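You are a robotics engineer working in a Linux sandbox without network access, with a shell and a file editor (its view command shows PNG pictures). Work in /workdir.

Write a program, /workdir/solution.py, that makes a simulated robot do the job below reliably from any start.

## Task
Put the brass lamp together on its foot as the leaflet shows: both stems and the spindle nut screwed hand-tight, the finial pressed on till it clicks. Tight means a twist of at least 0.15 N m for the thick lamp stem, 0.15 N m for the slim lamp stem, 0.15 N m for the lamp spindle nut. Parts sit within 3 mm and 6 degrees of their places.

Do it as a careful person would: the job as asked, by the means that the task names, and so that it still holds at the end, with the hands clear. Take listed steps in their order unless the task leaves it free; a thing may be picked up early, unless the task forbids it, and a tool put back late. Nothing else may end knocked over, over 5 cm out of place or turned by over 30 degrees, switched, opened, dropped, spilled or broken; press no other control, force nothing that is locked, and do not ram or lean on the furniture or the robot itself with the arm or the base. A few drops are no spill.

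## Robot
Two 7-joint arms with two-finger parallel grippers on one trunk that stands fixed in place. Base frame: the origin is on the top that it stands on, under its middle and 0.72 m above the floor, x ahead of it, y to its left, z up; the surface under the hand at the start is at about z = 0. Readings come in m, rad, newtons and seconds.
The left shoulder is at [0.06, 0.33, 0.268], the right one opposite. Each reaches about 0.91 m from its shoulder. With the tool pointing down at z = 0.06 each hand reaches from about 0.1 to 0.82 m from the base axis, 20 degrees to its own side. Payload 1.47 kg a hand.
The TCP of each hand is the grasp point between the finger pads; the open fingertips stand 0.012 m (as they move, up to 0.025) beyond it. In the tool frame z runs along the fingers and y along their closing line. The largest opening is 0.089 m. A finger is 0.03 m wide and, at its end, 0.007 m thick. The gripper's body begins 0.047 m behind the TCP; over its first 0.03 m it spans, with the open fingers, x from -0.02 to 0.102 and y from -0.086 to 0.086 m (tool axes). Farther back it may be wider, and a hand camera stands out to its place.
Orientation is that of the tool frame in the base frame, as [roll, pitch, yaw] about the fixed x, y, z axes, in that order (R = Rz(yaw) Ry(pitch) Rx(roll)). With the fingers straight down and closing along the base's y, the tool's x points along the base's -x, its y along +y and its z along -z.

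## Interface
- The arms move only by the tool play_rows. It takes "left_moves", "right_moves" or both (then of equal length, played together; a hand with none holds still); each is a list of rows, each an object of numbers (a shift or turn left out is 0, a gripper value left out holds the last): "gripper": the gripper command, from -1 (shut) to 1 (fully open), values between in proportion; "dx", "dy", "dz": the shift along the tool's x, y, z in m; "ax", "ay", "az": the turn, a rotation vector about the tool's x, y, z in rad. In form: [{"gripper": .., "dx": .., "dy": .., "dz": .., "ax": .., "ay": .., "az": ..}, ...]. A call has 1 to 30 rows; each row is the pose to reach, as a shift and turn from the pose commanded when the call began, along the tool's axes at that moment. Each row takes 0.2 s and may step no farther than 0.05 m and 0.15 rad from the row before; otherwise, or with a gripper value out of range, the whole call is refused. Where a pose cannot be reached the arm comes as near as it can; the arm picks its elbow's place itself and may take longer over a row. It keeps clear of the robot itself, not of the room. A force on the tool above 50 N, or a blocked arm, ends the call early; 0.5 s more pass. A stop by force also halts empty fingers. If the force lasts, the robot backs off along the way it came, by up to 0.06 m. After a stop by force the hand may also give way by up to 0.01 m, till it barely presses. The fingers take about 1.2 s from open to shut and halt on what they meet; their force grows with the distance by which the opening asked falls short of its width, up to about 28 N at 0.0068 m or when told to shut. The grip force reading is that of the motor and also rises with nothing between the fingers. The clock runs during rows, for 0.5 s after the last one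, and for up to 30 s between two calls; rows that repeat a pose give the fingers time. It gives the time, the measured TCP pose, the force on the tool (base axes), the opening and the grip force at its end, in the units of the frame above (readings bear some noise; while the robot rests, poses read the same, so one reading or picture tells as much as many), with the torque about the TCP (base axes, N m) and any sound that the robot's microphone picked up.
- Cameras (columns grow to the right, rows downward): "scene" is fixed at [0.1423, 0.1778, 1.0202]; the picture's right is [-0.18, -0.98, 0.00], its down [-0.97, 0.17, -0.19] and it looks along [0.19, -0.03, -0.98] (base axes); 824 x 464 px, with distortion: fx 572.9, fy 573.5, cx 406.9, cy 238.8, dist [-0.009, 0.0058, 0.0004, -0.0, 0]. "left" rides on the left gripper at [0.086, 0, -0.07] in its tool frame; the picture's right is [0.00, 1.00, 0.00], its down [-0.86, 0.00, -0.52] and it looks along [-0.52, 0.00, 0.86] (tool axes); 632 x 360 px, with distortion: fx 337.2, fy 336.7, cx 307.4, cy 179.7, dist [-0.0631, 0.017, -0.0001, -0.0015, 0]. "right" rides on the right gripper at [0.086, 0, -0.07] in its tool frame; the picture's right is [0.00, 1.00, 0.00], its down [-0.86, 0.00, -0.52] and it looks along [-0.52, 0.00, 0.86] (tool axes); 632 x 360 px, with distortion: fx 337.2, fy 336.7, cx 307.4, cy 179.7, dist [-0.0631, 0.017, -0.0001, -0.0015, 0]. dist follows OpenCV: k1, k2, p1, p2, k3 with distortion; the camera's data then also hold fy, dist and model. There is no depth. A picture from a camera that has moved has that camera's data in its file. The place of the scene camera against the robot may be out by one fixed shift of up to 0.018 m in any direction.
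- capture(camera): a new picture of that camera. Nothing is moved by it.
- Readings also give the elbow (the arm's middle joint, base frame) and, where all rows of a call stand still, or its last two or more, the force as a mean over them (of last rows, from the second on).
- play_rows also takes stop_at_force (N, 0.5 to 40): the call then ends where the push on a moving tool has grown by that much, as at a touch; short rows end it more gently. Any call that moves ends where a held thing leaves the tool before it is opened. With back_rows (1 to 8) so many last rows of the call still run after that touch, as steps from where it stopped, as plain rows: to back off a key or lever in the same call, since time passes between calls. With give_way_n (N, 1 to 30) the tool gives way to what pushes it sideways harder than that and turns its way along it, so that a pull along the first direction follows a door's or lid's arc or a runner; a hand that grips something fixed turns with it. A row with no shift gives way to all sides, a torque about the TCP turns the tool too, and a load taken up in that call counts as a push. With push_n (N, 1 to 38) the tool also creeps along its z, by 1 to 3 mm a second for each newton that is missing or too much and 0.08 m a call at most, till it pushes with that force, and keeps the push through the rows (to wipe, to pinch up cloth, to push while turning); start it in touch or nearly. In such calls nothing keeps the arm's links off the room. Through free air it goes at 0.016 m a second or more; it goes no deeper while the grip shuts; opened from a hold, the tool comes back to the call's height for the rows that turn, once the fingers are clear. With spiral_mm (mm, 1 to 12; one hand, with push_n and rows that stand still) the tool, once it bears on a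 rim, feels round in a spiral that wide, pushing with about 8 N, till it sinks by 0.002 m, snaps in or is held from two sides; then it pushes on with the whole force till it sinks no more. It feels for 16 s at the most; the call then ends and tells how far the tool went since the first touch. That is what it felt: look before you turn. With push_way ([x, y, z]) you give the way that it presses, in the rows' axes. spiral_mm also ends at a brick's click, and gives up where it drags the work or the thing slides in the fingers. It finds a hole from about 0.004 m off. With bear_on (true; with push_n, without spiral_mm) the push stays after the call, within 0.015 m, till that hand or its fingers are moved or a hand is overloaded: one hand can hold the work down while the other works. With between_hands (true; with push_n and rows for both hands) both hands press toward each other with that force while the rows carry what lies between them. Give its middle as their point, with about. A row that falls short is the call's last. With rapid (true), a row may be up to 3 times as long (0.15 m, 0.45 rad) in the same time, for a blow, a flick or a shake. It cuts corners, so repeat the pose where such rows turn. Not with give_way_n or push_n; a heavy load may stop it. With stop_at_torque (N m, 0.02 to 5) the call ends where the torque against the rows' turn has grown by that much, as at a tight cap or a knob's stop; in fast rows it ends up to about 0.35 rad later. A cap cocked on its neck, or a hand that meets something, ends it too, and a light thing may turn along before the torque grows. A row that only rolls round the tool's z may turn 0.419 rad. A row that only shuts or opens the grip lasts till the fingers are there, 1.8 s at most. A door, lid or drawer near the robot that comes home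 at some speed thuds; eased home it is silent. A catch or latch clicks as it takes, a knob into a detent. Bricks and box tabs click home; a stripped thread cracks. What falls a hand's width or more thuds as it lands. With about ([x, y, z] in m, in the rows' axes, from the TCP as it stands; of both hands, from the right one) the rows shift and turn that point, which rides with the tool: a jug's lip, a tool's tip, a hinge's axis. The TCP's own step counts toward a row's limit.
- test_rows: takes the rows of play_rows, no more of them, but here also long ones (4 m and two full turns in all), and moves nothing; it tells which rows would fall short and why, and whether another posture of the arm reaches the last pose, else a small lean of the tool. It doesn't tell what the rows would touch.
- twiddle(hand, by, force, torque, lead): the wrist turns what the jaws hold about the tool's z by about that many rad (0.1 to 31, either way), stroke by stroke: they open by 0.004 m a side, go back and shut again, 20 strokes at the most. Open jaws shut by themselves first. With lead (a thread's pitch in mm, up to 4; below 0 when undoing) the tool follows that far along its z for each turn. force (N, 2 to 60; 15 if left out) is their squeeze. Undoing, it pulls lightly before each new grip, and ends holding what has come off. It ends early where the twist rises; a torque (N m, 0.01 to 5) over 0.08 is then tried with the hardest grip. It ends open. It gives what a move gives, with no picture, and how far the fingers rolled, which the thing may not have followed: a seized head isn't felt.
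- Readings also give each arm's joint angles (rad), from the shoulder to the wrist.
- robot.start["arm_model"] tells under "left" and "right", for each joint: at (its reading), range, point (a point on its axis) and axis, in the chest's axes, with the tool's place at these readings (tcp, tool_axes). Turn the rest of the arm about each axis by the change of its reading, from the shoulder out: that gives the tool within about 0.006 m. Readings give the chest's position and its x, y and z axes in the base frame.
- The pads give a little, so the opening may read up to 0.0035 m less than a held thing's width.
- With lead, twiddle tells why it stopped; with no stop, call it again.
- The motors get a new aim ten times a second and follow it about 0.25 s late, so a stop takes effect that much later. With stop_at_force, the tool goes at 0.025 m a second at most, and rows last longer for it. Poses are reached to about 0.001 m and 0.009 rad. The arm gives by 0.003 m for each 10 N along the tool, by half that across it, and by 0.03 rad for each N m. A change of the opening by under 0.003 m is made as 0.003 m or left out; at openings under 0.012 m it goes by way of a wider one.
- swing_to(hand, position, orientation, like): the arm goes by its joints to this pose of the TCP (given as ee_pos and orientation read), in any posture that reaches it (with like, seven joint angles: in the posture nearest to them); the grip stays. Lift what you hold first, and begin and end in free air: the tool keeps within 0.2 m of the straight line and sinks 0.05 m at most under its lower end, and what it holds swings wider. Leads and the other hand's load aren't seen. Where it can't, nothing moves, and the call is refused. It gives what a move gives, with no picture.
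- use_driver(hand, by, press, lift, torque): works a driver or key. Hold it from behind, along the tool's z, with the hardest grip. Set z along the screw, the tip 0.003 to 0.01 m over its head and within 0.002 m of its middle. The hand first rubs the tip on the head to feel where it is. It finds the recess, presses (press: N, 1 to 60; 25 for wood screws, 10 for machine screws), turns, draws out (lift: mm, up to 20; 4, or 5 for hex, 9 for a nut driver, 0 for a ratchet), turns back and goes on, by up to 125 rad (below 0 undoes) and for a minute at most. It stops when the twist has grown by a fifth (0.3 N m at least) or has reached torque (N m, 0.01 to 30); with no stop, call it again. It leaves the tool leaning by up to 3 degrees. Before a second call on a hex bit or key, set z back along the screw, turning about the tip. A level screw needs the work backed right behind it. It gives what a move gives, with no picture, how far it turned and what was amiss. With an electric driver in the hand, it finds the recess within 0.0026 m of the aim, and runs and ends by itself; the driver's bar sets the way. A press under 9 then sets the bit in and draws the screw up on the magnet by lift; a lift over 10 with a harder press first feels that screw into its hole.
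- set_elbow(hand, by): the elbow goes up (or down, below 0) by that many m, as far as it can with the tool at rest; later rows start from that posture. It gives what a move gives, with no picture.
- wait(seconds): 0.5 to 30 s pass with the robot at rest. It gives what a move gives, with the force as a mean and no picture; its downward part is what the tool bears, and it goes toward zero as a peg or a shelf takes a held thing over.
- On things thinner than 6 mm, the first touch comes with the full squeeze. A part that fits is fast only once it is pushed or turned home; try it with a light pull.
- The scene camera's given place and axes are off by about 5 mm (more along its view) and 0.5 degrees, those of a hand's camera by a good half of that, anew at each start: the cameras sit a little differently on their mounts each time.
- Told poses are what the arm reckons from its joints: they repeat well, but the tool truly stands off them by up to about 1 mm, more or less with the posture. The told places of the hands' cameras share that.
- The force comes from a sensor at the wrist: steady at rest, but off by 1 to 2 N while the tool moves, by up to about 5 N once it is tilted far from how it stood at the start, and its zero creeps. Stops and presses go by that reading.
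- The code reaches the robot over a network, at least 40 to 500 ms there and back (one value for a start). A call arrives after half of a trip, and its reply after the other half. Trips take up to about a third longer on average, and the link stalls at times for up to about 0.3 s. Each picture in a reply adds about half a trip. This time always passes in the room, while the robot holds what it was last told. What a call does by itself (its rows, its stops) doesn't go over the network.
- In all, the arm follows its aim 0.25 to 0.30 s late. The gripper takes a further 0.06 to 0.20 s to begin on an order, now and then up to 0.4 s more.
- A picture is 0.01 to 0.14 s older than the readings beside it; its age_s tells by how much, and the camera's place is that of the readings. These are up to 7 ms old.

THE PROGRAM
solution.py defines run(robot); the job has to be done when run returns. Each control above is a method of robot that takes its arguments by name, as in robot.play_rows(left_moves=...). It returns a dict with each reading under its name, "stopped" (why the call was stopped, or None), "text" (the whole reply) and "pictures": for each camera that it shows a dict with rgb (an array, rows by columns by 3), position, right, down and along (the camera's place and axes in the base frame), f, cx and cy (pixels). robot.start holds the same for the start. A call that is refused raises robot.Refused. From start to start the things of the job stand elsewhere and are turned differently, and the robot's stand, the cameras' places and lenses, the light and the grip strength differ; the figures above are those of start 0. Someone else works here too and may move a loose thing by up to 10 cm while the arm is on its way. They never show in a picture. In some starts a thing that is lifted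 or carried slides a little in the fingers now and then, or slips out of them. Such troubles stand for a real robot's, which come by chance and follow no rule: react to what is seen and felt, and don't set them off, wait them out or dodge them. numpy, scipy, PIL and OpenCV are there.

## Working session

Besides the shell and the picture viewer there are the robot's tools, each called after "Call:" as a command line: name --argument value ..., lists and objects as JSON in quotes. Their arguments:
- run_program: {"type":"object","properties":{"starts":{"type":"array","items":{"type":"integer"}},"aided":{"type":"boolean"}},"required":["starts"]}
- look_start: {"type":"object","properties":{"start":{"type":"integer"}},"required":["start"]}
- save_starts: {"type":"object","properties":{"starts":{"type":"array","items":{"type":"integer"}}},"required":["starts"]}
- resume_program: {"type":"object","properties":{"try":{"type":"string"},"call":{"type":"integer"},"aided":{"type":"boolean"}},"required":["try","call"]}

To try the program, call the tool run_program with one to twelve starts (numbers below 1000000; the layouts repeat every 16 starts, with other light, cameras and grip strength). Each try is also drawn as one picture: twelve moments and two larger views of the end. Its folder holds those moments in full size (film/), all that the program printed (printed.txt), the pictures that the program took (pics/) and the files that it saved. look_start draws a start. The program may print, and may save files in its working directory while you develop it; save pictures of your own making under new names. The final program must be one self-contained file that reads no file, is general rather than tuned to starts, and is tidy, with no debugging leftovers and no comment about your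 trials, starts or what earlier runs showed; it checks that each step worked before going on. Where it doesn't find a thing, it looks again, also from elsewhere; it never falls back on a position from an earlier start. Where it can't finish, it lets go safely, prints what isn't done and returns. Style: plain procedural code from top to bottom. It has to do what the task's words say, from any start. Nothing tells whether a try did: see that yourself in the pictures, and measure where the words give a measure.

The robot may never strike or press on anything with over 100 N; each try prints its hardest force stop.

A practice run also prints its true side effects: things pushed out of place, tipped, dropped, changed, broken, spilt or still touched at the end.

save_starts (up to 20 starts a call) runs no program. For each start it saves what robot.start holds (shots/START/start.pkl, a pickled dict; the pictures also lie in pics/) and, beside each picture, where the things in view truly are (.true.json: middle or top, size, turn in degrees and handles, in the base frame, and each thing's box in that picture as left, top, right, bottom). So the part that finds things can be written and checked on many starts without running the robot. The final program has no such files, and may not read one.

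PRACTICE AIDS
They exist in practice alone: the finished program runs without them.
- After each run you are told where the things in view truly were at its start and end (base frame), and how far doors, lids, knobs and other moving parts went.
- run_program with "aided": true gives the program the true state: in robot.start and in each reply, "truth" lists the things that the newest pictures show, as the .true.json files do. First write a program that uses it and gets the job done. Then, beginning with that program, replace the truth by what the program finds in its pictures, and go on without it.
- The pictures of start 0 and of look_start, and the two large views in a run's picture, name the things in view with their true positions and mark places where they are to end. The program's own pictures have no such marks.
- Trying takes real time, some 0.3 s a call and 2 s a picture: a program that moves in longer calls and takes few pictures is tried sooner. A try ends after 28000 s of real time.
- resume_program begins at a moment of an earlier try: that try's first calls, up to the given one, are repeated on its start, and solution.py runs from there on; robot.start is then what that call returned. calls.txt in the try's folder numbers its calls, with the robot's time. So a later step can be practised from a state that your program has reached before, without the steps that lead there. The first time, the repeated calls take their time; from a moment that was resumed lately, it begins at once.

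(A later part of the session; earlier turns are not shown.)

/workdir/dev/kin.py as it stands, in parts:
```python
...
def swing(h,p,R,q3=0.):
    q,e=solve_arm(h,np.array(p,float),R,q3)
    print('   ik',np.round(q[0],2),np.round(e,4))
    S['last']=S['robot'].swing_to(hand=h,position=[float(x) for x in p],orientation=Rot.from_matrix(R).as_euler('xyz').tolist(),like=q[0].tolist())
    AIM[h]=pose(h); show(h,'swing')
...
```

View /workdir/pics/z.png

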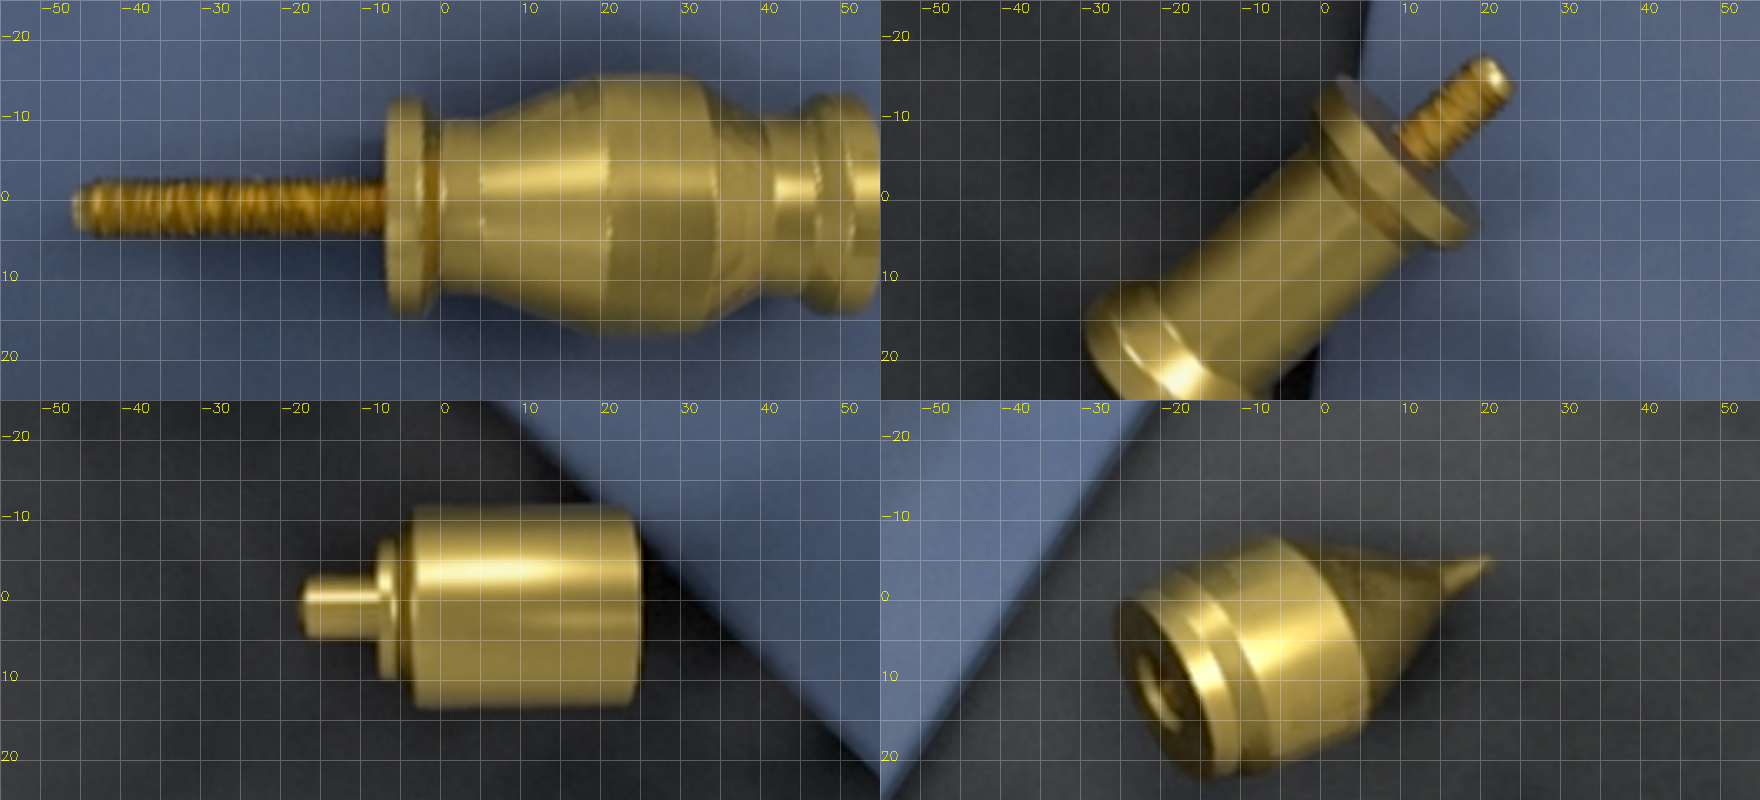

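View /workdir/pics/z2.png

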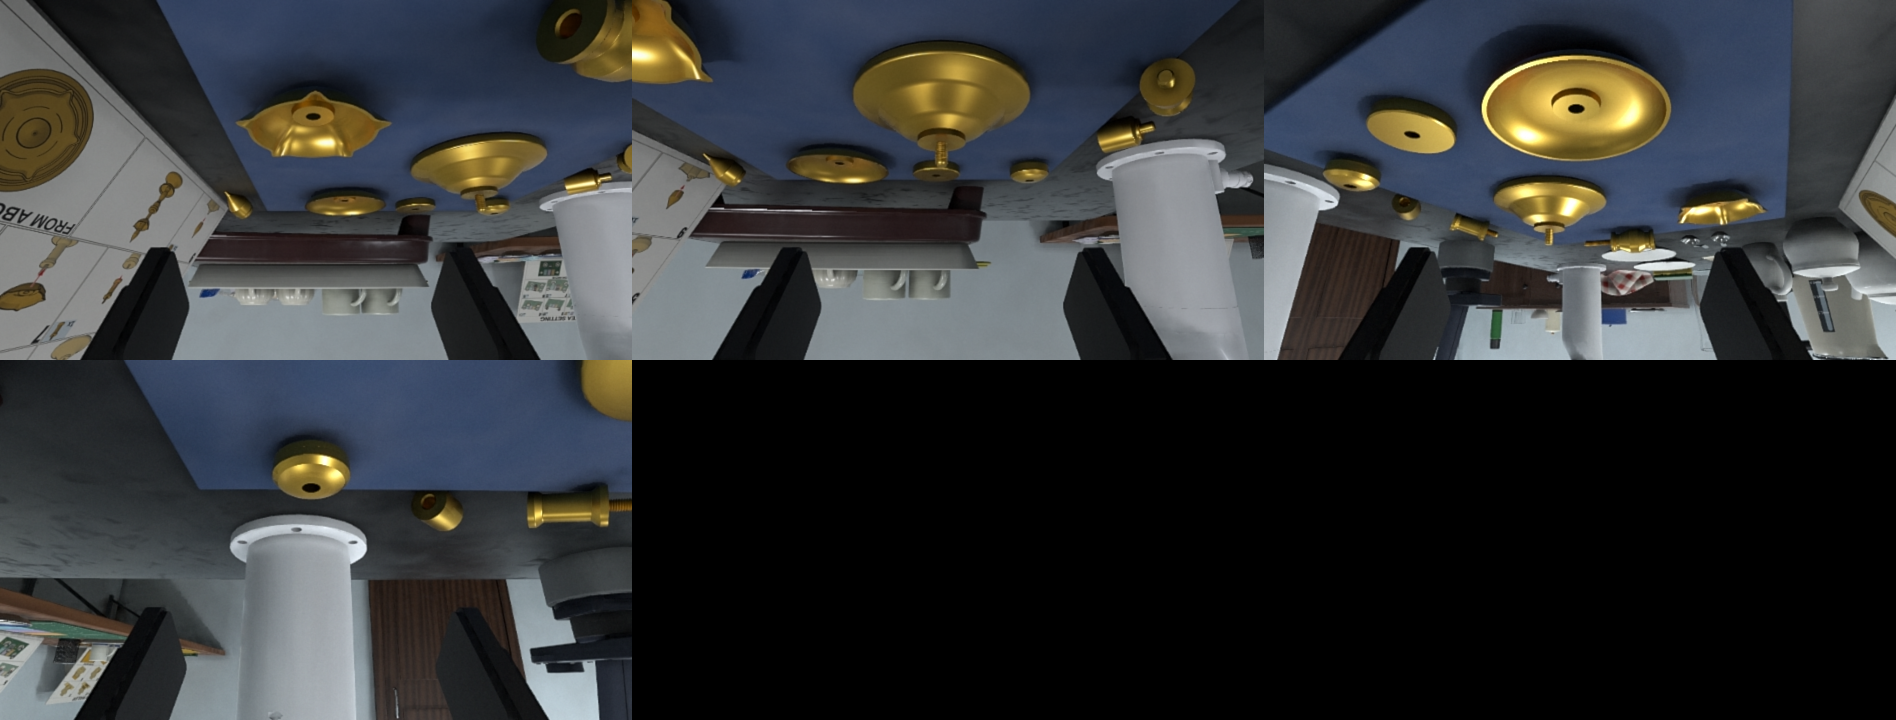

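```bash
cd /workdir; mkdir -p src; cat > src/a_head.py <<'E'
"""Puts the brass lamp together on its foot, in the order of the leaflet.

A part is a dict with its name, the middle of its underside (p) and its axes (R, z toward its top).
A pose of a tool is a pair (p, R). Lengths are in m unless a name says otherwise.
"""
import cv2
import numpy as np
from scipy.spatial.transform import Rotation

ORDER = ['dish', 'thick stem', 'bead', 'collar', 'slim stem', 'bowl', 'nut', 'finial']

# Outlines of the turned parts, as (height, radius) from the underside up.
OUTLINE_MM = {
    'foot': [(0, 56), (4, 56), (10, 42), (18, 36), (28, 18), (30, 15), (34, 15), (34, 4), (49, 4)],
    'dish': [(0, 30), (4, 42), (14, 49.5)],
    'bowl': [(0, 18), (6, 32), (18, 40)],
    'thick stem': [(0, 13.5), (5, 13.5), (8, 10.5), (14, 10.5), (21, 16), (33, 16), (47, 10.5), (52, 10.5),
                   (53, 13.5), (57, 13.5), (57, 3.7), (96, 3.7)],
    'collar': [(0, 26), (10, 26)],
    'bead': [(0, 10), (2, 15), (6, 20), (14, 20), (18, 15), (20, 10)],
    'slim stem': [(0, 13), (5, 13), (8, 10), (35, 10), (38, 13), (42, 13), (42, 3.7), (57, 3.7)],
    'nut': [(0, 12.5), (27, 12.5), (28, 8.5), (31, 8.5), (31, 3.7), (40, 3.7)],
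    'finial': [(0, 10), (3, 12.5), (8, 13.5), (20, 13.5), (38, 2), (44, 0.7)],
}
SPOUT = [0.2, 0.12]
BOARD_TOP = 0.009
UP = np.array([0.0, 0.0, 1.0])
DOWN = np.diag([-1.0, 1.0, -1.0])
CELL, RIM = 0.0005, 0.06

S = {}
E
cat > src/b_shapes.py <<'E'


# ---------------------------------------------------------------- shapes

def turn(vector):
    return Rotation.from_rotvec(vector).as_matrix()


def about(axis, degrees):
    return turn(np.multiply.outer(np.radians(degrees), np.eye(3)['xyz'.index(axis)]))


def make_shape(outline_mm):
    """Measures of a turned part, and the signed distance to it on a grid of height and radius."""
    outline = np.array(outline_mm) / 1000
    height, radius = outline.max(0)
    grid = np.stack(np.meshgrid(np.arange(-RIM, height + RIM, CELL), np.arange(0, radius + RIM, CELL)), -1)
    corners = np.vstack([(0, 0), outline, (height, 0)])
    field = np.full(grid.shape[:2], np.inf)
    for a, b in zip(corners, corners[1:]):
        share = np.clip((grid - a) @ (b - a) / ((b - a) @ (b - a)), 0, 1)
        field = np.minimum(field, np.linalg.norm(grid - a - share[..., None] * (b - a), axis=-1))
    field[grid[..., 1] < np.interp(grid[..., 0], *outline.T, left=0, right=0)] *= -1
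    return {'field': field.astype(np.float32), 'height': height, 'radius': radius,
            'waist': outline[outline[:, 1] == radius, 0].mean(), 'size': np.hypot(height / 2, 1.2 * radius)}


SHAPE = {name: make_shape(outline) for name, outline in OUTLINE_MM.items()}


def middle(part):
    return part['p'] + part['R'][:, 2] * SHAPE[part['name']]['height'] / 2


def distance(part, points):
    """Signed distance from a part to points (rows by columns by 3)."""
    x, y, z = np.moveaxis(((points - part['p']) @ part['R']).astype(np.float32), -1, 0)
    radius = np.sqrt(x * x + y * y)
    if part['name'] == 'bowl':
        off_spout = (np.arctan2(y, x) + np.pi / 5) % (2 * np.pi / 5) - np.pi / 5
        radius = radius / (1 + SPOUT[0] * np.exp(-(off_spout / SPOUT[1]) ** 2))
    return cv2.remap(SHAPE[part['name']]['field'], (z + RIM) / CELL, radius / CELL, cv2.INTER_LINEAR, borderValue=1,
                     borderMode=cv2.BORDER_REPLICATE)


def ray_gaps(part, eye, rays):
    """By how much each ray from the eye misses a part (below 0 where it hits)."""
    if not len(rays):
        return np.zeros(0)
    size = SHAPE[part['name']]['size']
    depth = rays @ (middle(part) - eye)
    for span, count in ((size, 41), (size / 20, 13)):
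        depths = depth[:, None] + np.linspace(-span, span, count)
        gaps = distance(part, eye + depths[..., None] * rays[:, None])
        depth = depths[np.arange(len(rays)), gaps.argmin(1)]
    return gaps.min(1)


def fingertip(width):
    """How far the fingertips stand beyond the TCP at this opening."""
    return np.sqrt(0.055 ** 2 - (width / 2 - 0.008) ** 2) - 0.0299
E
cat > src/c_vision.py <<'E'


# ---------------------------------------------------------------- seeing

def pixel_rays(picture, pixels):
    lens = np.array([[picture['f'], 0, picture['cx']], [0, picture['fy'], picture['cy']], [0, 0, 1]])
    flat = cv2.undistortPoints(np.float64(pixels).reshape(-1, 1, 2), lens, np.array(picture['dist']))[:, 0]
    rays = np.column_stack([flat, np.ones(len(flat))])
    return rays / np.linalg.norm(rays, axis=1, keepdims=True)


def camera_pose(view, mount=None):
    """Where the camera stood, with the measured error of its mount taken out."""
    mount = S['mount'][view['camera']] if mount is None else mount
    axes = np.array([view['right'], view['down'], view['along']]).T
    return view['position'] + axes @ mount[:3], axes @ turn(mount[3:] / 0.3)


def project(view, points):
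    eye, axes = camera_pose(view)
    local = (points - eye) @ axes
    x, y = np.moveaxis(np.clip(local[..., :2] / np.maximum(local[..., 2:], 1e-3), -3, 3), -1, 0)
    k1, k2, p1, p2, _ = view['dist']
    r2 = x * x + y * y
    scale = 1 + k1 * r2 + k2 * r2 * r2 + 2 * p1 * y + 2 * p2 * x
    return np.stack([view['cx'] + view['f'] * (x * scale + p2 * r2),
                     view['cy'] + view['fy'] * (y * scale + p1 * r2)], -1).astype(np.float32)


def study(camera, picture, tool=None, width=None):
    """A picture with its brass and its blue marked, what the fingers leave free, and rays along the brass's edges."""
    view = dict(picture, camera=camera)
    red, green, blue = np.moveaxis(cv2.GaussianBlur(np.float32(picture['rgb']), (0, 0), 0.8), -1, 0)
    rows, columns = red.shape
    view['blue'] = (blue > 1.3 * red + 5) & (blue > 1.1 * green)
    view['rays'] = pixel_rays(picture, np.stack(np.meshgrid(np.arange(columns), np.arange(rows)), -1))
    free = np.pad(np.ones((rows - 8, columns - 8), np.uint8), 4)
    for side in (-1, 1) if tool else ():
        tip = fingertip(width)
        box = np.array([(x, side * (width / 2 + y), z) for x in (-0.017, 0.017)
                        for y, z in ((-0.002, tip + 0.003), (0.012, tip + 0.003), (-0.002, -0.03), (0.03, -0.03))])
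        cv2.fillConvexPoly(free, cv2.convexHull(np.int32(project(view, tool[0] + box @ tool[1].T))), 0)
    view['free'] = free > 0

    contours = cv2.findContours(np.uint8(green > 1.4 * blue + 3), cv2.RETR_EXTERNAL, cv2.CHAIN_APPROX_NONE)[0]
    contours = [contour for contour in contours if len(contour) > 20]
    brass = cv2.drawContours(np.zeros((rows, columns), np.uint8), contours, -1, 1, -1)
    x, y = np.vstack([np.zeros((1, 1, 2), int)] + contours)[:, 0].T
    slope = np.stack(np.gradient(cv2.GaussianBlur(np.float32(brass), (0, 0), 1.5))[::-1], -1)[y, x]
    outward = -slope / (np.linalg.norm(slope, axis=1, keepdims=True) + 1e-9)
    steps = np.arange(-4, 3.1, 0.5)
    across = np.float32(np.column_stack([x, y])[:, None] + steps[:, None] * outward[:, None])
    yellow = cv2.remap(green - blue, across, None, cv2.INTER_LINEAR)
    fall = np.maximum(-np.diff(yellow, axis=1), 0) ** 3 + 1e-9
    edge = np.column_stack([x, y]) + outward * (fall @ (steps[1:] - 0.25) / fall.sum(1))[:, None]
    view['edge'] = pixel_rays(picture, edge)[view['free'][y, x]]
    view['brass'] = brass > 0
    return view


def toward(part, eye, rays, margin):
    """Which of the rays pass near a part."""
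    way = middle(part) - eye
    return rays @ way > np.sqrt(max(way @ way - (SHAPE[part['name']]['size'] + margin) ** 2, 0))


def edge_rays(part, view, margin):
    eye, axes = camera_pose(view)
    rays = view['edge'][toward(part, eye, view['edge'] @ axes.T, margin)]
    return rays[::len(rays) // 200 + 1]


def adjust(gaps, slack, gates):
    """The change, each entry about within its slack, that closes the gaps; gaps over the gate count less and less."""
    change = np.zeros(len(slack))
    prior = np.diag((0.002 / np.array(slack)) ** 2)
    for gate in gates:
        now = gaps(change)
        slopes = np.column_stack([gaps(change + 2e-4 * unit) - gaps(change - 2e-4 * unit)
                                  for unit in np.eye(len(slack))]) / 4e-4
        weighted = slopes.T / (1 + (now / gate) ** 2) ** 2
        change -= np.linalg.solve(weighted @ slopes + prior, weighted @ now + prior @ change)
    return change


def moved(part, change):
    """A part shifted by change[:3] and turned about its middle by change[3:], given as arcs of 0.03 m radius."""
    rotation = turn(change[3:] / 0.03)
    return dict(part, p=middle(part) + change[:3] + rotation @ (part['p'] - middle(part)), R=rotation @ part['R'])


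def fit(part, views, ways, slack=0.01):
    """Moves a part along the given ways (rows of shift and turn) till its outline lies on the edges in the views."""
    sights = []
    for view in views:
        eye, axes = camera_pose(view)
        sights.append((eye, edge_rays(part, view, 0.012) @ axes.T))

    def gaps(change):
        trial = moved(part, change @ ways)
        return np.concatenate([ray_gaps(trial, *sight) for sight in sights])

    gates = [0.008, 0.006, 0.004, 0.003, 0.002, 0.002, 0.0015, 0.001, 0.001]
    return moved(part, adjust(gaps, np.broadcast_to(slack, len(ways)), gates) @ ways)


def pixels_near(part, view, most=30000):
    """The numbers of the pixels about a part, and their rays' gaps to it."""
    eye, axes = camera_pose(view)
    rays = view['rays'] @ axes.T
    near = np.flatnonzero(toward(part, eye, rays, 0.006) & view['free'].ravel())
    near = near[::len(near) // most + 1]
    return near, ray_gaps(part, eye, rays[near])


def likeness(part, views, others=()):
    """From 0 to 1: how far the part's picture is brass, and the rim round it is not, other parts aside."""
    right = wrong = 0
    for view in views:
        near, gaps = pixels_near(part, view, 2500)
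        eye, axes = camera_pose(view)
        own = np.ones(len(near), bool)
        for other in others:
            rays = view['rays'][near] @ axes.T
            close = toward(other, eye, rays, 0.002)
            own[close] &= ray_gaps(other, eye, rays[close]) > 0.002
        brass = view['brass'].ravel()[near]
        blur = np.linalg.norm(middle(part) - eye) / view['f']
        right += np.sum(own & brass & (gaps < 0))
        wrong += np.sum(own & np.where(brass, (gaps > 2 * blur) & (gaps < 0.008), gaps < -blur))
    return right / (right + wrong + 30)


def chart(views, key, height):
    """From above, in cells of 2 mm: the share of the views that show this colour there."""
    cells = np.stack(np.meshgrid(np.arange(-0.05, 0.75, 0.002), np.arange(-0.5, 0.8, 0.002), [height]), -1)[:, :, 0]
    total = count = 0
    for view in views:
        pixels = project(view, cells)
        count = count + cv2.remap(np.float32(view['free']), pixels, None, cv2.INTER_LINEAR)
        total = total + cv2.remap(np.float32(view['free'] & view[key]), pixels, None, cv2.INTER_LINEAR)
    return cells, np.float32(total / np.maximum(count, 1))


def find_board(views):
    cells, blue = chart(views, 'blue', BOARD_TOP)
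    blue = cv2.morphologyEx(np.uint8(blue > 0.5), cv2.MORPH_OPEN, np.ones((5, 5)))
    contours = cv2.findContours(blue, cv2.RETR_EXTERNAL, cv2.CHAIN_APPROX_NONE)[0]
    if not contours:
        return None
    x, y = max(contours, key=cv2.contourArea)[:, 0].T
    centre, size, angle = cv2.minAreaRect(np.float32(cells[y, x, :2]))
    quarters = round(angle / 90)
    return {'p': np.array([*centre, 0]), 'R': about('z', angle - 90 * quarters),
            'half': np.roll(size, quarters) / 2 + 0.001}


def over_board(points):
    """How far inside the board's edge the points lie, seen from above."""
    board = S['board']
    return (board['half'] - np.abs((points - board['p']) @ board['R'])[..., :2]).min(-1)


def resting_turns(name):
    upright = about('z', np.arange(0, 72, 8) if name == 'bowl' else np.zeros(1))
    if name in ('foot', 'dish', 'bowl', 'collar'):
        return upright
    return np.concatenate([upright, about('z', np.arange(0, 360, 15)) @ about('y', 90)])


def guesses(name, cells, brass):
    """The few resting poses of a part whose shadows best match the chart of brass."""
    shape = SHAPE[name]
    patch = np.stack(np.meshgrid(*[np.arange(-0.08, 0.081, 0.002)] * 2, [0]), -1)[:, :, 0]
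    found = []
    for R in resting_turns(name):
        offset = -R[:, 2] * shape['waist']
        gap = distance({'name': name, 'p': offset, 'R': R}, patch)
        inside, rim = gap < 0, (gap > 0.003) & (gap < 0.009)
        match = cv2.filter2D(brass, -1, np.float32(inside / inside.sum() - 0.8 * rim / rim.sum()))
        for _ in range(2):
            row, column = np.unravel_index(match.argmax(), match.shape)
            p = cells[row, column] + offset
            p[2] = (BOARD_TOP if over_board(cells[row, column]) > 0 else 0) + (1 - R[2, 2]) * shape['radius']
            found.append((match.max(), {'name': name, 'p': p, 'R': R}))
            cv2.circle(match, (int(column), int(row)), 15, -1, -1)
    best = []
    for match, part in sorted(found, key=lambda item: -item[0]):
        if match > 0.3 and all(np.linalg.norm(middle(part) - middle(other)) > 0.03
                               or part['R'][:, 2] @ other['R'][:, 2] < 0.5 for other in best):
            best.append(part)
    return best[:5]


def levelled(part):
    """The part set exactly upright on the board or the table, if that is about how it stands; else None."""
    floor = BOARD_TOP if over_board(part['p']) > 0 else 0
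    if part['R'][2, 2] < np.cos(np.radians(12)) or abs(part['p'][2] - floor) > 0.006:
        return None
    return dict(part, p=np.array([*middle(part)[:2], floor]),
                R=about('z', np.degrees(np.arctan2(part['R'][1, 0], part['R'][0, 0]))))


FREE, FLAT = np.eye(6), np.eye(6)[[0, 1, 5]]


def locate(guess, views):
    part = fit(guess, views, FREE, [0.02, 0.02, 0.01, 0.02, 0.02, 0.02])
    return fit(levelled(part), views, FLAT) if levelled(part) else part


def find_parts(names, views, known):
    """Finds the named parts, the large ones first, in the brass that the known parts don't account for."""
    views = [dict(view, free=view['free'].copy()) for view in views]
    found, claims = {}, list(known)
    for name in [name for name in OUTLINE_MM if name in names]:
        for part in claims:
            for view in views:
                near, gaps = pixels_near(part, view)
                view['free'].ravel()[near[gaps < 0.003]] = False
        fits = [locate(guess, views) for guess in guesses(name, *chart(views, 'brass', 0.02))]
        scores = [likeness(part, views) for part in fits]
        if S.get('verbose'): print('  ', name, np.round(scores, 2))
        claims = [fits[np.argmax(scores)]] if fits and max(scores) > 0.8 else []
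        found.update((name, part) for part in claims)
    return found


def calibrate(camera, views, parts):
    """Measures the error of a camera's mount from views of upright parts from several sides."""
    mount = S['mount'][camera]
    sights = [(k, view, edge_rays(part, view, 0.008)) for k, part in enumerate(parts) for view in views]

    def gaps(change):
        trials = [moved(part, shift @ FLAT[:2]) for part, shift in zip(parts, change[6:].reshape(-1, 2))]
        poses = [camera_pose(view, mount + change[:6]) for _, view, _ in sights]
        return np.concatenate([ray_gaps(trials[k], eye, rays @ axes.T)
                               for (k, _, rays), (eye, axes) in zip(sights, poses)])

    gates = [0.006, 0.004, 0.002, 0.001, 0.001, 0.0007]
    S['mount'][camera] = mount + adjust(gaps, [0.003] * 6 + [0.01] * 2 * len(parts), gates)[:6]
E
cat > dev/vt.py <<'E'
import sys,pickle,time,glob
src=''.join(open(f).read() for f in ['src/a_head.py','src/b_shapes.py','src/c_vision.py'])
exec(src)
KEY={'thick stem':'thick','slim stem':'slim','nut':'nut','finial':'finial','dish':'dish','bowl':'oil bowl','bead':'bead','collar':'collar','foot':'lamp foot'}
def load(s):
    o=pickle.load(open(f'runs/014_start{s}/shots.pkl','rb'))
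    S['mount']={c:np.zeros(6) for c in ('left','right','scene')}
    V=[study('left',p,(np.array(r['left_ee_pos']),Rotation.from_euler('xyz',r['left_orientation']).as_matrix()),r['left_gripper_width']) for c,p,r,t in o[:9]]
    T={t['name']:t for x in o for t in x[3]}
    return V,T
def draw(view,parts,z=2):
    im=cv2.resize(view['rgb'][:,:,::-1],None,fx=z,fy=z,interpolation=cv2.INTER_CUBIC)
    im[cv2.resize(np.uint8(~view['free']),None,fx=z,fy=z)>0]+=np.uint8([0,0,40])
    eye,axes=camera_pose(view)
    for p in parts:
        near,g=pixels_near(p,view); m=np.ones(view['free'].shape,np.float32)*0.01; m.ravel()[near]=g
        cs=cv2.findContours(np.uint8(cv2.resize(m,None,fx=z,fy=z)<0),cv2.RETR_LIST,cv2.CHAIN_APPROX_NONE)[0]
        cv2.drawContours(im,cs,-1,(0,255,0),1)
    px=(project(view,eye+view['edge']@axes.T)+0.5)*z
    for x,y in px.astype(int): im[min(y,im.shape[0]-1),min(x,im.shape[1]-1)]=(255,0,255)
    return im
def desc(p):
    a=p['R'][:,2]; return f"{np.round(middle(p)*1000,1)} az {np.degrees(np.arctan2(a[1],a[0])):.0f} tilt {np.degrees(np.arccos(np.clip(a[2],-1,1))):.0f}"
if __name__=='__main__':
  for s in map(int,sys.argv[1:]):
    t=time.time(); V,T=load(s); S['verbose']=1
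    S['board']=find_board(V[:5])
    F=find_parts(['foot','dish'],V[:5],[]); t1=time.time()
    calibrate('left',V,list(F.values())); t2=time.time()
    S['board']=find_board(V[:5]); print(s,'mount',np.round(S['mount']['left']*1000,1),S['board']['p'],S['board']['half'],S['board']['R'][1,0])
    F=find_parts(list(OUTLINE_MM),V[:5],[]); print('times',t1-t,t2-t1,time.time()-t2)
    for n,p in F.items():
        tr=[v for k,v in T.items() if KEY[n] in k]
        print(f'  {n:10s}',desc(p),'| err',tr and (np.round((middle(p)-tr[0]['centre'])*1000,1),tr[0]['yaw']+90,tr[0]['tilt']))
    pickle.dump((V,F,S['mount'],S['board']),open(f'pics/fit{s}.pkl','wb'))
    cv2.imwrite('pics/z.png',np.vstack([draw(V[k],F.values(),3) for k in (0,7)]))
E
python3 dev/vt.py 12
```

```text
   foot [0.95 0.85]
   dish []
12 mount [ 1.5 -5.1 -3.2 -1.5  0.8 -1. ] [0.34299999 0.22500001 0.        ] [0.17000001 0.216     ] 0.0
   foot [0.97 0.86]
   dish []
   bowl []
   thick stem [0.7  0.78 0.96 0.87 0.7 ]
   collar [0.99 0.82]
   bead [0.99 0.95 0.95 0.85 0.86]
   slim stem [0.97 0.9  0.56 0.79 0.72]
   nut [0.98 0.97 0.89 0.89 0.89]
   finial [0.99 0.89 0.87 0.83 0.81]
times 0.9966094493865967 0.2701528072357178 5.578719615936279
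  foot       [302.4 226.1  33.5] az 0 tilt 0 | err (array([ 0.4,  1.1, -0.5]), 0.0, 0)
  thick stem [210.3 398.2  23.6] az -23 tilt 91 | err (array([-0.7,  3.2, -1.4]), 69.0, 90)
  collar     [287.9 390.4  11.9] az 135 tilt 13 | err (array([-0.1,  2.4, -2.1]), 0.0, 0)
  bead       [205.8 280.6  17.5] az 152 tilt 17 | err (array([-0.2,  1.6, -1.5]), -74.0, 0)
  slim stem  [129.6 213.9  10.8] az -106 tilt 84 | err (array([ 1.6, -0.1, -2.2]), 163.0, 90)
  nut        [179.   52.8  19.6] az -53 tilt 98 | err (array([-1. ,  0.8, -2.4]), 38.0, 90)
  finial     [528.1 220.3   9.5] az -122 tilt 90 | err (array([ 2.1,  2.3, -4.5]), -33.0, 90)<string>:272: RuntimeWarning: invalid value encountered in divide
```

View /workdir/pics/z.png

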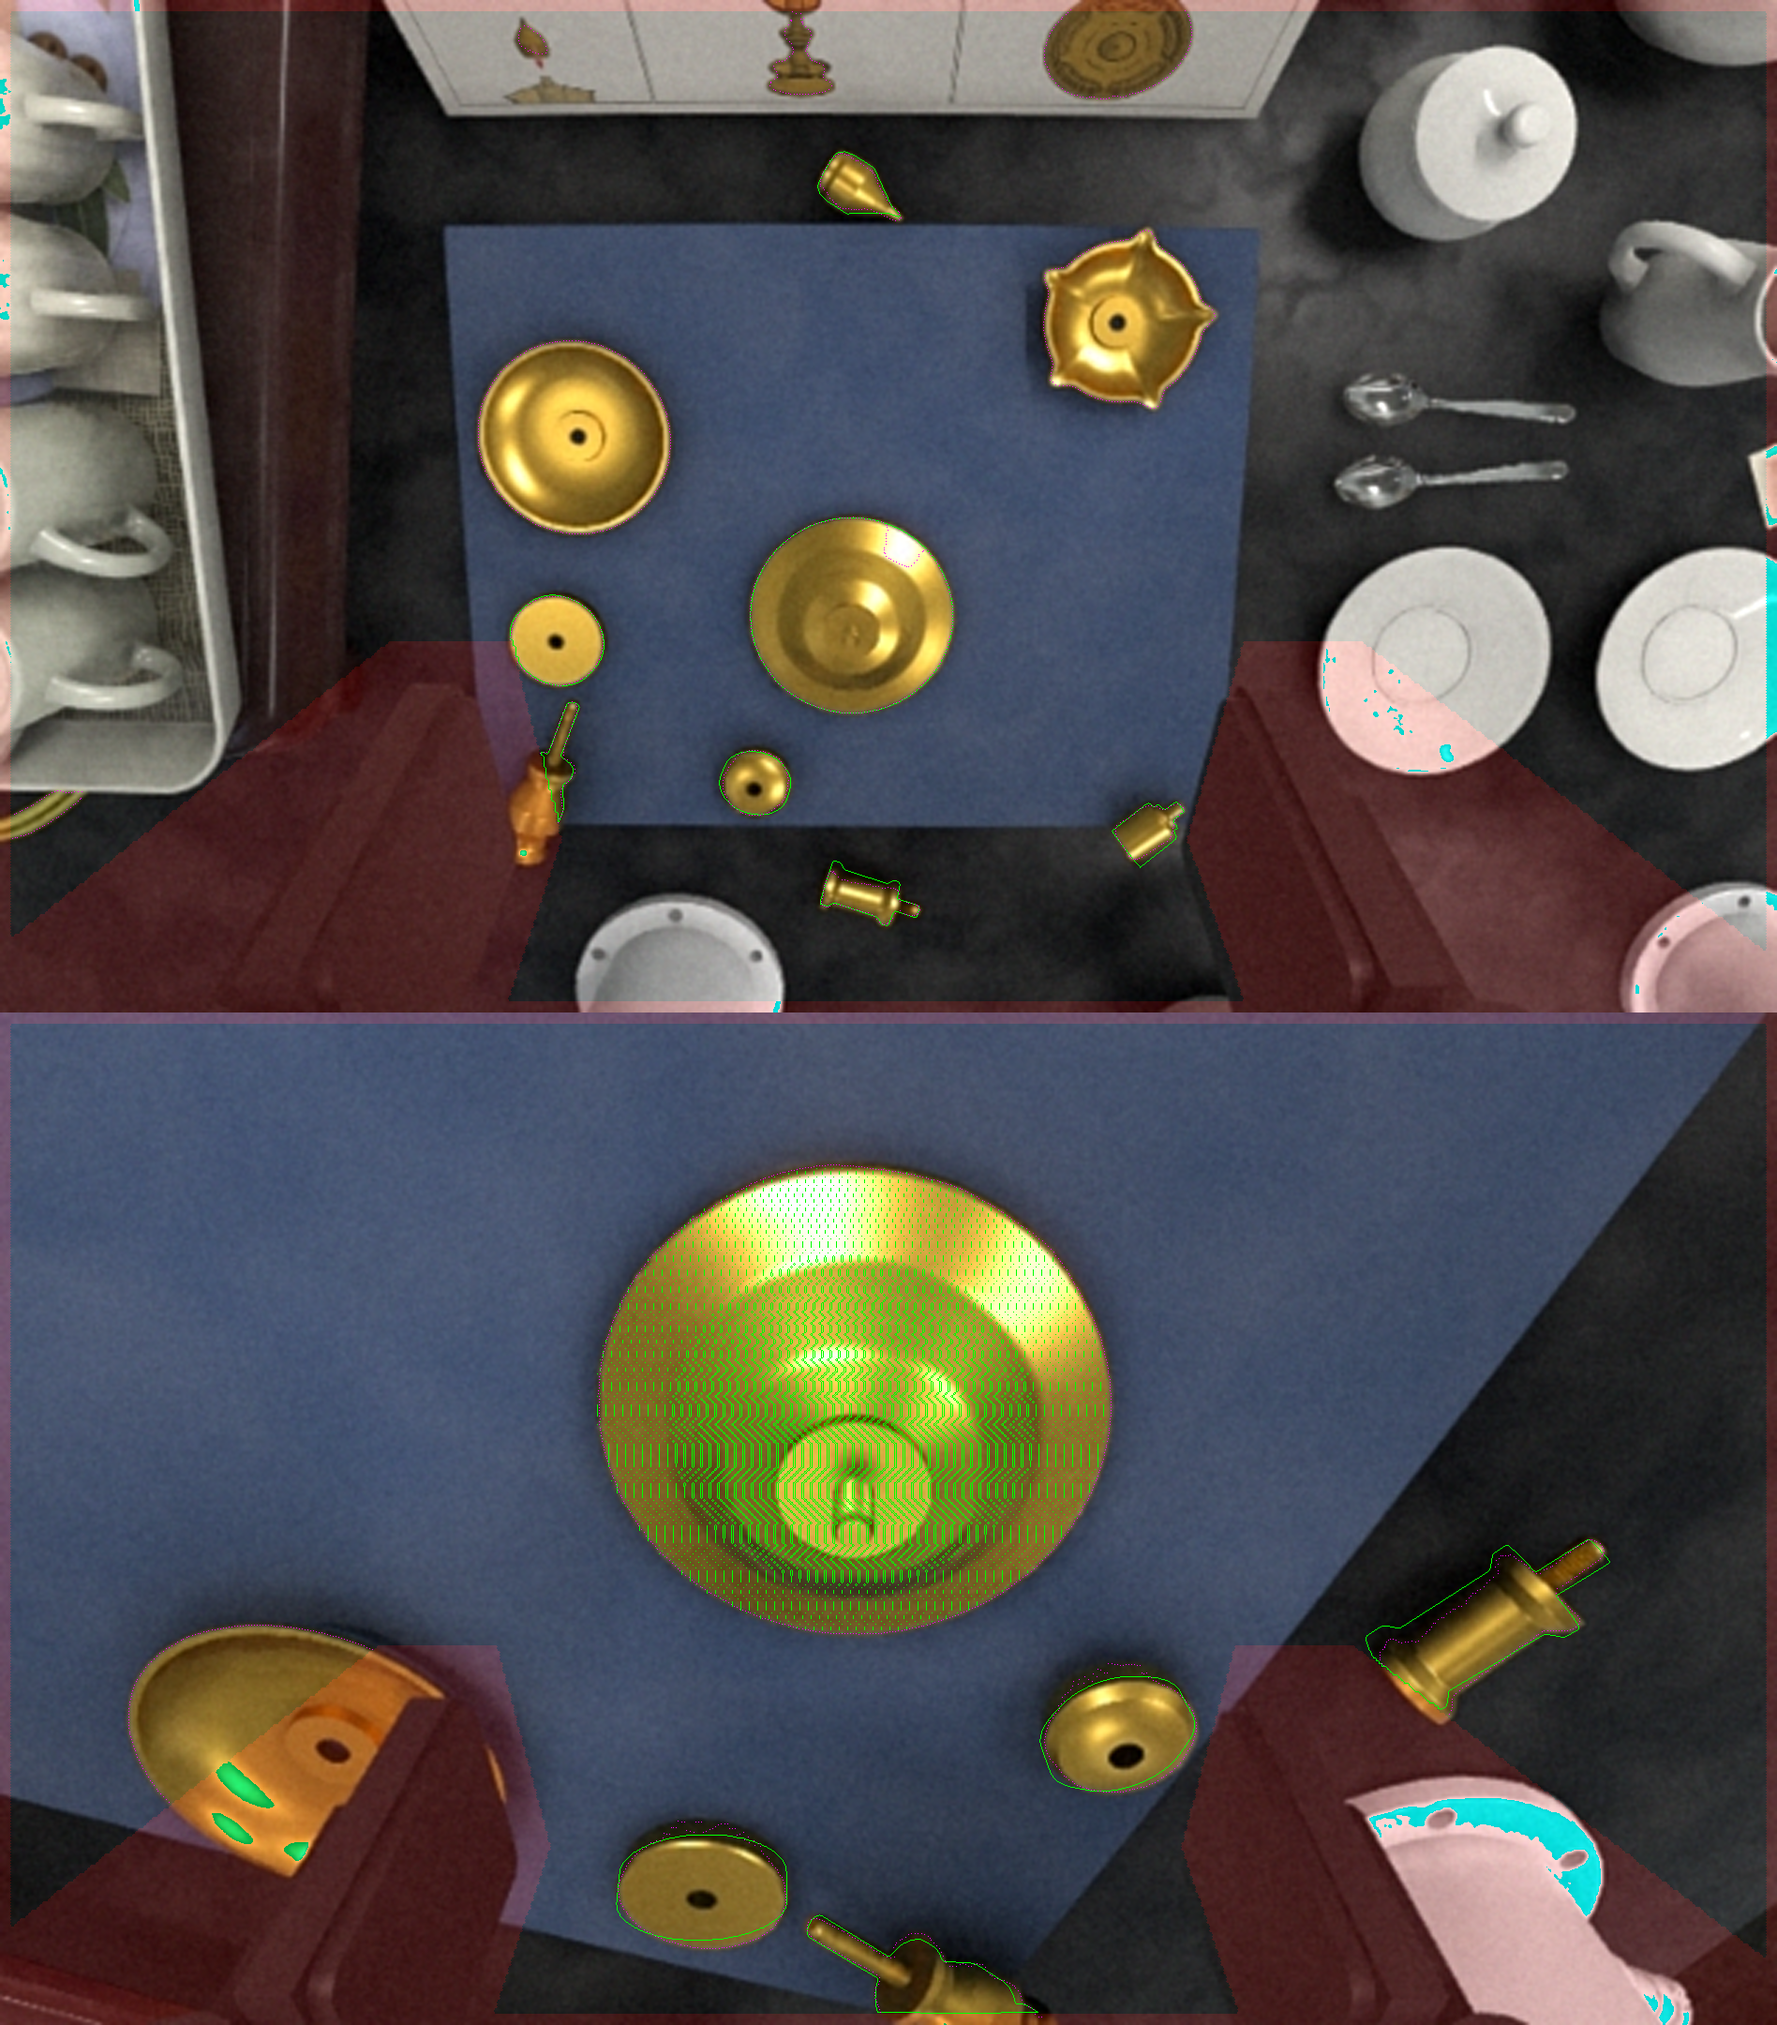

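```bash
cd /workdir; python3 - <<'E'
import re
s=open('src/c_vision.py').read()
s=s.replace("inside, rim = gap < 0, (gap > 0.003)","inside, rim = gap < 0.0005, (gap > 0.003)")
s=s.replace("""    red, green, blue = np.moveaxis(cv2.GaussianBlur(np.float32(picture['rgb']), (0, 0), 0.8), -1, 0)""","""    red, green, blue = np.moveaxis(cv2.GaussianBlur(np.float32(picture['rgb']), (0, 0), 0.7), -1, 0)""")
s=s.replace("""    yellow = cv2.remap(green - blue, across, None, cv2.INTER_LINEAR)
    fall = np.maximum(-np.diff(yellow, axis=1), 0) ** 3 + 1e-9
""","""    fall = np.maximum(-np.diff(cv2.remap(EDGE(red,green,blue), across, None, cv2.INTER_LINEAR), axis=1), 0) ** 3 + 1e-12
""")
s=s.replace("steps = np.arange(-4, 3.1, 0.5)","steps = np.arange(-3.5, 3.1, 0.5)")
s=s.replace("""    part = fit(guess, views, FREE, [0.02, 0.02, 0.01, 0.02, 0.02, 0.02])
    return fit(levelled(part), views, FLAT) if levelled(part) else part
""","""    part = fit(guess, views, FREE, [0.02, 0.02, 0.01, 0.02, 0.02, 0.02])
    if levelled(part):
        level = fit(levelled(part), views, FLAT)
        if likeness(level, views) > likeness(part, views) - 0.03:
            return level
    return part
""").replace("np.radians(12)","np.radians(25)")
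s+="\nEDGE=lambda r,g,b: np.sqrt(r+5)\n"
open('src/c_vision.py','w').write(s)
E
cat > dev/prof.py <<'E'
import sys; sys.path.insert(0,'dev')
exec(open('dev/vt.py').read().split("if __name__")[0])
import matplotlib
E
python3 -c "import matplotlib" 2>&1; python3 - <<'E'
import pickle,numpy as np
o=pickle.load(open('/workdir/runs/003_start0/close.pkl','rb'))
print([(i,x[0],np.round(x[1]['position'],2).tolist()) for i,x in enumerate(o)])
import glob,json
print(sorted(glob.glob('/workdir/runs/003_start0/pics/*.png'))[3:])
for f in sorted(glob.glob('/workdir/shots/0/pics/*.true.json'))+sorted(glob.glob('/workdir/shots/9/pics/*.true.json')):
    d=json.load(open(f))
    print([(t['name'],t['size']) for t in (d if isinstance(d,list) else d.get('things',d)) if 'lamp' in t['name'] or 'oil' in t['name'] or 'board' in t['name']]) if 'scene' in f else 0
E
```

```text
Traceback (most recent call last):
  File "<string>", line 1, in <module>
    import matplotlib
ModuleNotFoundError: No module named 'matplotlib'
[(0, 'bowl', [0.45, 0.09, 0.18]), (1, 'bowl', [0.35, 0.09, 0.16]), (2, 'thick', [0.3, 0.01, 0.18]), (3, 'thick', [0.2, 0.01, 0.16]), (4, 'slim', [0.17, 0.14, 0.18]), (5, 'nut', [0.15, 0.23, 0.18]), (6, 'foot', [0.3, 0.08, 0.18]), (7, 'foot', [0.3, -0.02, 0.13]), (8, 'foot', [0.3, 0.15, 0.25]), (9, 'dish', [0.4, 0.3, 0.18]), (10, 'dish', [0.29, 0.31, 0.16]), (11, 'finial', [0.55, 0.33, 0.18]), (12, 'collar', [0.31, 0.34, 0.17]), (13, 'collar', [0.22, 0.34, 0.16]), (14, 'bead', [0.21, 0.32, 0.18]), (15, 'bead', [0.21, 0.38, 0.18])]
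['/workdir/runs/003_start0/pics/004_right.png', '/workdir/runs/003_start0/pics/007_right.png', '/workdir/runs/003_start0/pics/011_right.png', '/workdir/runs/003_start0/pics/014_right.png', '/workdir/runs/003_start0/pics/018_right.png', '/workdir/runs/003_start0/pics/023_right.png', '/workdir/runs/003_start0/pics/028_right.png', '/workdir/runs/003_start0/pics/030_right.png', '/workdir/runs/003_start0/pics/035_right.png', '/workdir/runs/003_start0/pics/042_left.png', '/workdir/runs/003_start0/pics/044_left.png', '/workdir/runs/003_start0/pics/049_left.png', '/workdir/runs/003_start0/pics/054_left.png', '/workdir/runs/003_start0/pics/056_left.png', '/workdir/runs/003_start0/pics/058_left.png', '/workdir/runs/003_start0/pics/061_left.png']
[('lamp drip dish', [0.099, 0.099, 0.014]), ('round lamp bead', [0.04, 0.038, 0.02]), ('flat lamp collar', [0.052, 0.049, 0.01]), ('spouted oil bowl', [0.091, 0.088, 0.018]), ('thick lamp stem', [0.033, 0.033, 0.096]), ('slim lamp stem', [0.026, 0.026, 0.057]), ('lamp spindle nut', [0.025, 0.025, 0.04]), ('pointed lamp finial', [0.027, 0.027, 0.044])]
[('lamp drip dish', [0.099, 0.099, 0.014]), ('round lamp bead', [0.04, 0.038, 0.02]), ('flat lamp collar', [0.052, 0.049, 0.01]), ('spouted oil bowl', [0.091, 0.088, 0.018]), ('thick lamp stem', [0.033, 0.033, 0.096]), ('slim lamp stem', [0.026, 0.026, 0.057]), ('lamp spindle nut', [0.025, 0.025, 0.04]), ('pointed lamp finial', [0.027, 0.027, 0.044]), ('lamp foot', [0.112, 0.112, 0.049])]
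```

```bash
cd /workdir; cat > dev/prof.py <<'E'
exec(open('dev/vt.py').read().split("if __name__")[0])
def toolof(p):
    A=np.array([p['right'],p['down'],p['along']]).T
    C=np.array([[0,1,0],[-0.856,0,-0.517],[-0.517,0,0.856]]).T
    R=A@np.linalg.inv(C); return p['position']-R@[0.086,0,-0.07],R
def tangents(part,view):
    eye,axes=camera_pose(view); rays=view['edge']@axes.T; rays=rays[toward(part,eye,rays,0.005)]
    if not len(rays): return np.zeros((0,3))
    size=SHAPE[part['name']]['size']
    d=(rays@(middle(part)-eye))[:,None]+np.linspace(-size,size,600); P=eye+d[...,None]*rays[:,None]
    g=distance(part,P); k=g.argmin(1); i=np.arange(len(k)); q=(P[i,k]-part['p'])@part['R']
    r=np.hypot(q[:,0],q[:,1]); g=g[i,k]
    if part['name']=='bowl':
        off=(np.arctan2(q[:,1],q[:,0])+np.pi/5)%(2*np.pi/5)-np.pi/5
        SP.append(np.column_stack([off,r,q[:,2]])); r=r/(1+SPOUT[0]*np.exp(-(off/SPOUT[1])**2))
    return np.column_stack([q[:,2],r,g])[np.abs(g)<0.004]
SP=[]
pts={n:[] for n in SHAPE}
for s in (0,1,5,7,8,10,12,14):
    V,T=load(s); S['board']=find_board(V[:5]); F=find_parts(['foot','dish'],V[:5],[]); calibrate('left',V,list(F.values()))
    S['board']=find_board(V[:5]); F=find_parts(list(OUTLINE_MM),V[:5],[])
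    W=V[5:]
    if s==0:
        o=pickle.load(open('runs/003_start0/close.pkl','rb'))
        X=[study('right' if i<9 else 'left',x[1],toolof(x[1]),0.0887) for i,x in enumerate(o)]
        X+=[study(x[0],x[1],toolof(x[1]),0.0887) for x in pickle.load(open('runs/007_start0/shots.pkl','rb'))]
        calibrate('right',[v for v in X if v['camera']=='right'],[F['foot'],F['bowl']]); W=W+X
    print(s,np.round(S['mount']['left']*1000,1),np.round(S['mount']['right']*1000,1),[n for n in SHAPE if n not in F])
    for n,p in F.items():
        U=[v for v in W if np.linalg.norm(v['position']-p['p'])<0.28 and likeness(p,[v])>0.85 and not (n=='dish' and s==0)]
        p=fit(p,V[:5]+U*3,FLAT if p['R'][2,2]==1 else FREE)
        pts[n]+=[tangents(p,v) for v in U]
        tr=[v for k,v in T.items() if KEY[n] in k]
        if tr and '-v' in sys.argv: print(f'  {n:10s}',desc(p),'| err',np.round((middle(p)-tr[0]['centre'])*1000,1),tr[0]['yaw'],tr[0]['tilt'])
ims=[]
for n in SHAPE:
    P=np.vstack(pts[n])*1000; Z=6; im=np.full((350,630,3),255,np.uint8)
    sw=SHAPE[n]['radius']>0.019
    if not sw and n!='thick stem': Z=9
    if sw: Z=6 if n=='foot' else 9
    f=lambda a,b:(int((b if sw else a+3)*Z),int(349-(a+3 if sw else b)*Z))
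    for g in range(0,105,5):
        cv2.line(im,f(g,0),f(g,100),(225,225,225)); cv2.line(im,f(-3,g),f(100,g),(225,225,225))
        if g%10==0: cv2.putText(im,str(g),f(-2,g) if sw else f(g,0.5),0,0.4,(0,0,0)); cv2.putText(im,str(g),f(g,0.5) if sw else f(-3,g),0,0.4,(0,0,0))
    for a,b,_ in P: cv2.circle(im,f(a,b),0,(200,0,0))
    cv2.polylines(im,[np.int32([f(*x) for x in OUTLINE_MM[n]])],False,(0,0,255))
    cv2.putText(im,f'{n} med {np.median(P[:,2]):.2f} mad {np.median(np.abs(P[:,2])):.2f}',(200,15),0,0.5,(0,0,0)); ims.append(im)
P=np.vstack(SP)
for a in np.arange(0,0.64,0.04):
    k=(np.abs(np.abs(P[:,0])-a)<0.02)&(P[:,2]>0.014); print(f'{a:.2f}:{np.median(P[k,1])*1000:.1f}',end=' ')
cv2.imwrite('pics/z.png',np.vstack([np.hstack(ims[i:i+3]) for i in (0,3,6)]))
E
time python3 dev/prof.py
```

```text
0 [-0.8  1.9 -1.8  1.7 -1.4 -1. ] [-1.3 -1.2 -3.8  0.5 -1.8  1.7] []
1 [-0.4 -1.3  0.7 -1.   0.2  0.2] [0. 0. 0. 0. 0. 0.] []
5 [ 0.3 -2.8  5.3 -3.6 -0.7 -2.1] [0. 0. 0. 0. 0. 0.] []
7 [-0.7 -1.2  2.9 -3.5  1.8 -2.9] [0. 0. 0. 0. 0. 0.] []
8 [ 0.9 -1.  -0.2 -1.6  1.3  1.3] [0. 0. 0. 0. 0. 0.] []
10 [ 1.3 -1.6 -0.6 -1.   0.2  1.9] [0. 0. 0. 0. 0. 0.] []
12 [ 1.4 -4.9 -2.9 -1.3  0.9 -0.8] [0. 0. 0. 0. 0. 0.] []
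14 [-1.2  0.9  1.4 -0.1  1.  -0.5] [0. 0. 0. 0. 0. 0.] []
0.00:46.9 0.04:46.0 0.08:44.3 0.12:42.6 0.16:41.1 0.20:40.2 0.24:39.7 0.28:39.6 0.32:39.6 0.36:39.6 0.40:39.7 0.44:39.7 0.48:39.9 0.52:39.9 0.56:40.0 0.60:39.9 
real	1m25.900s
user	1m58.947s
sys	0m0.551s
```

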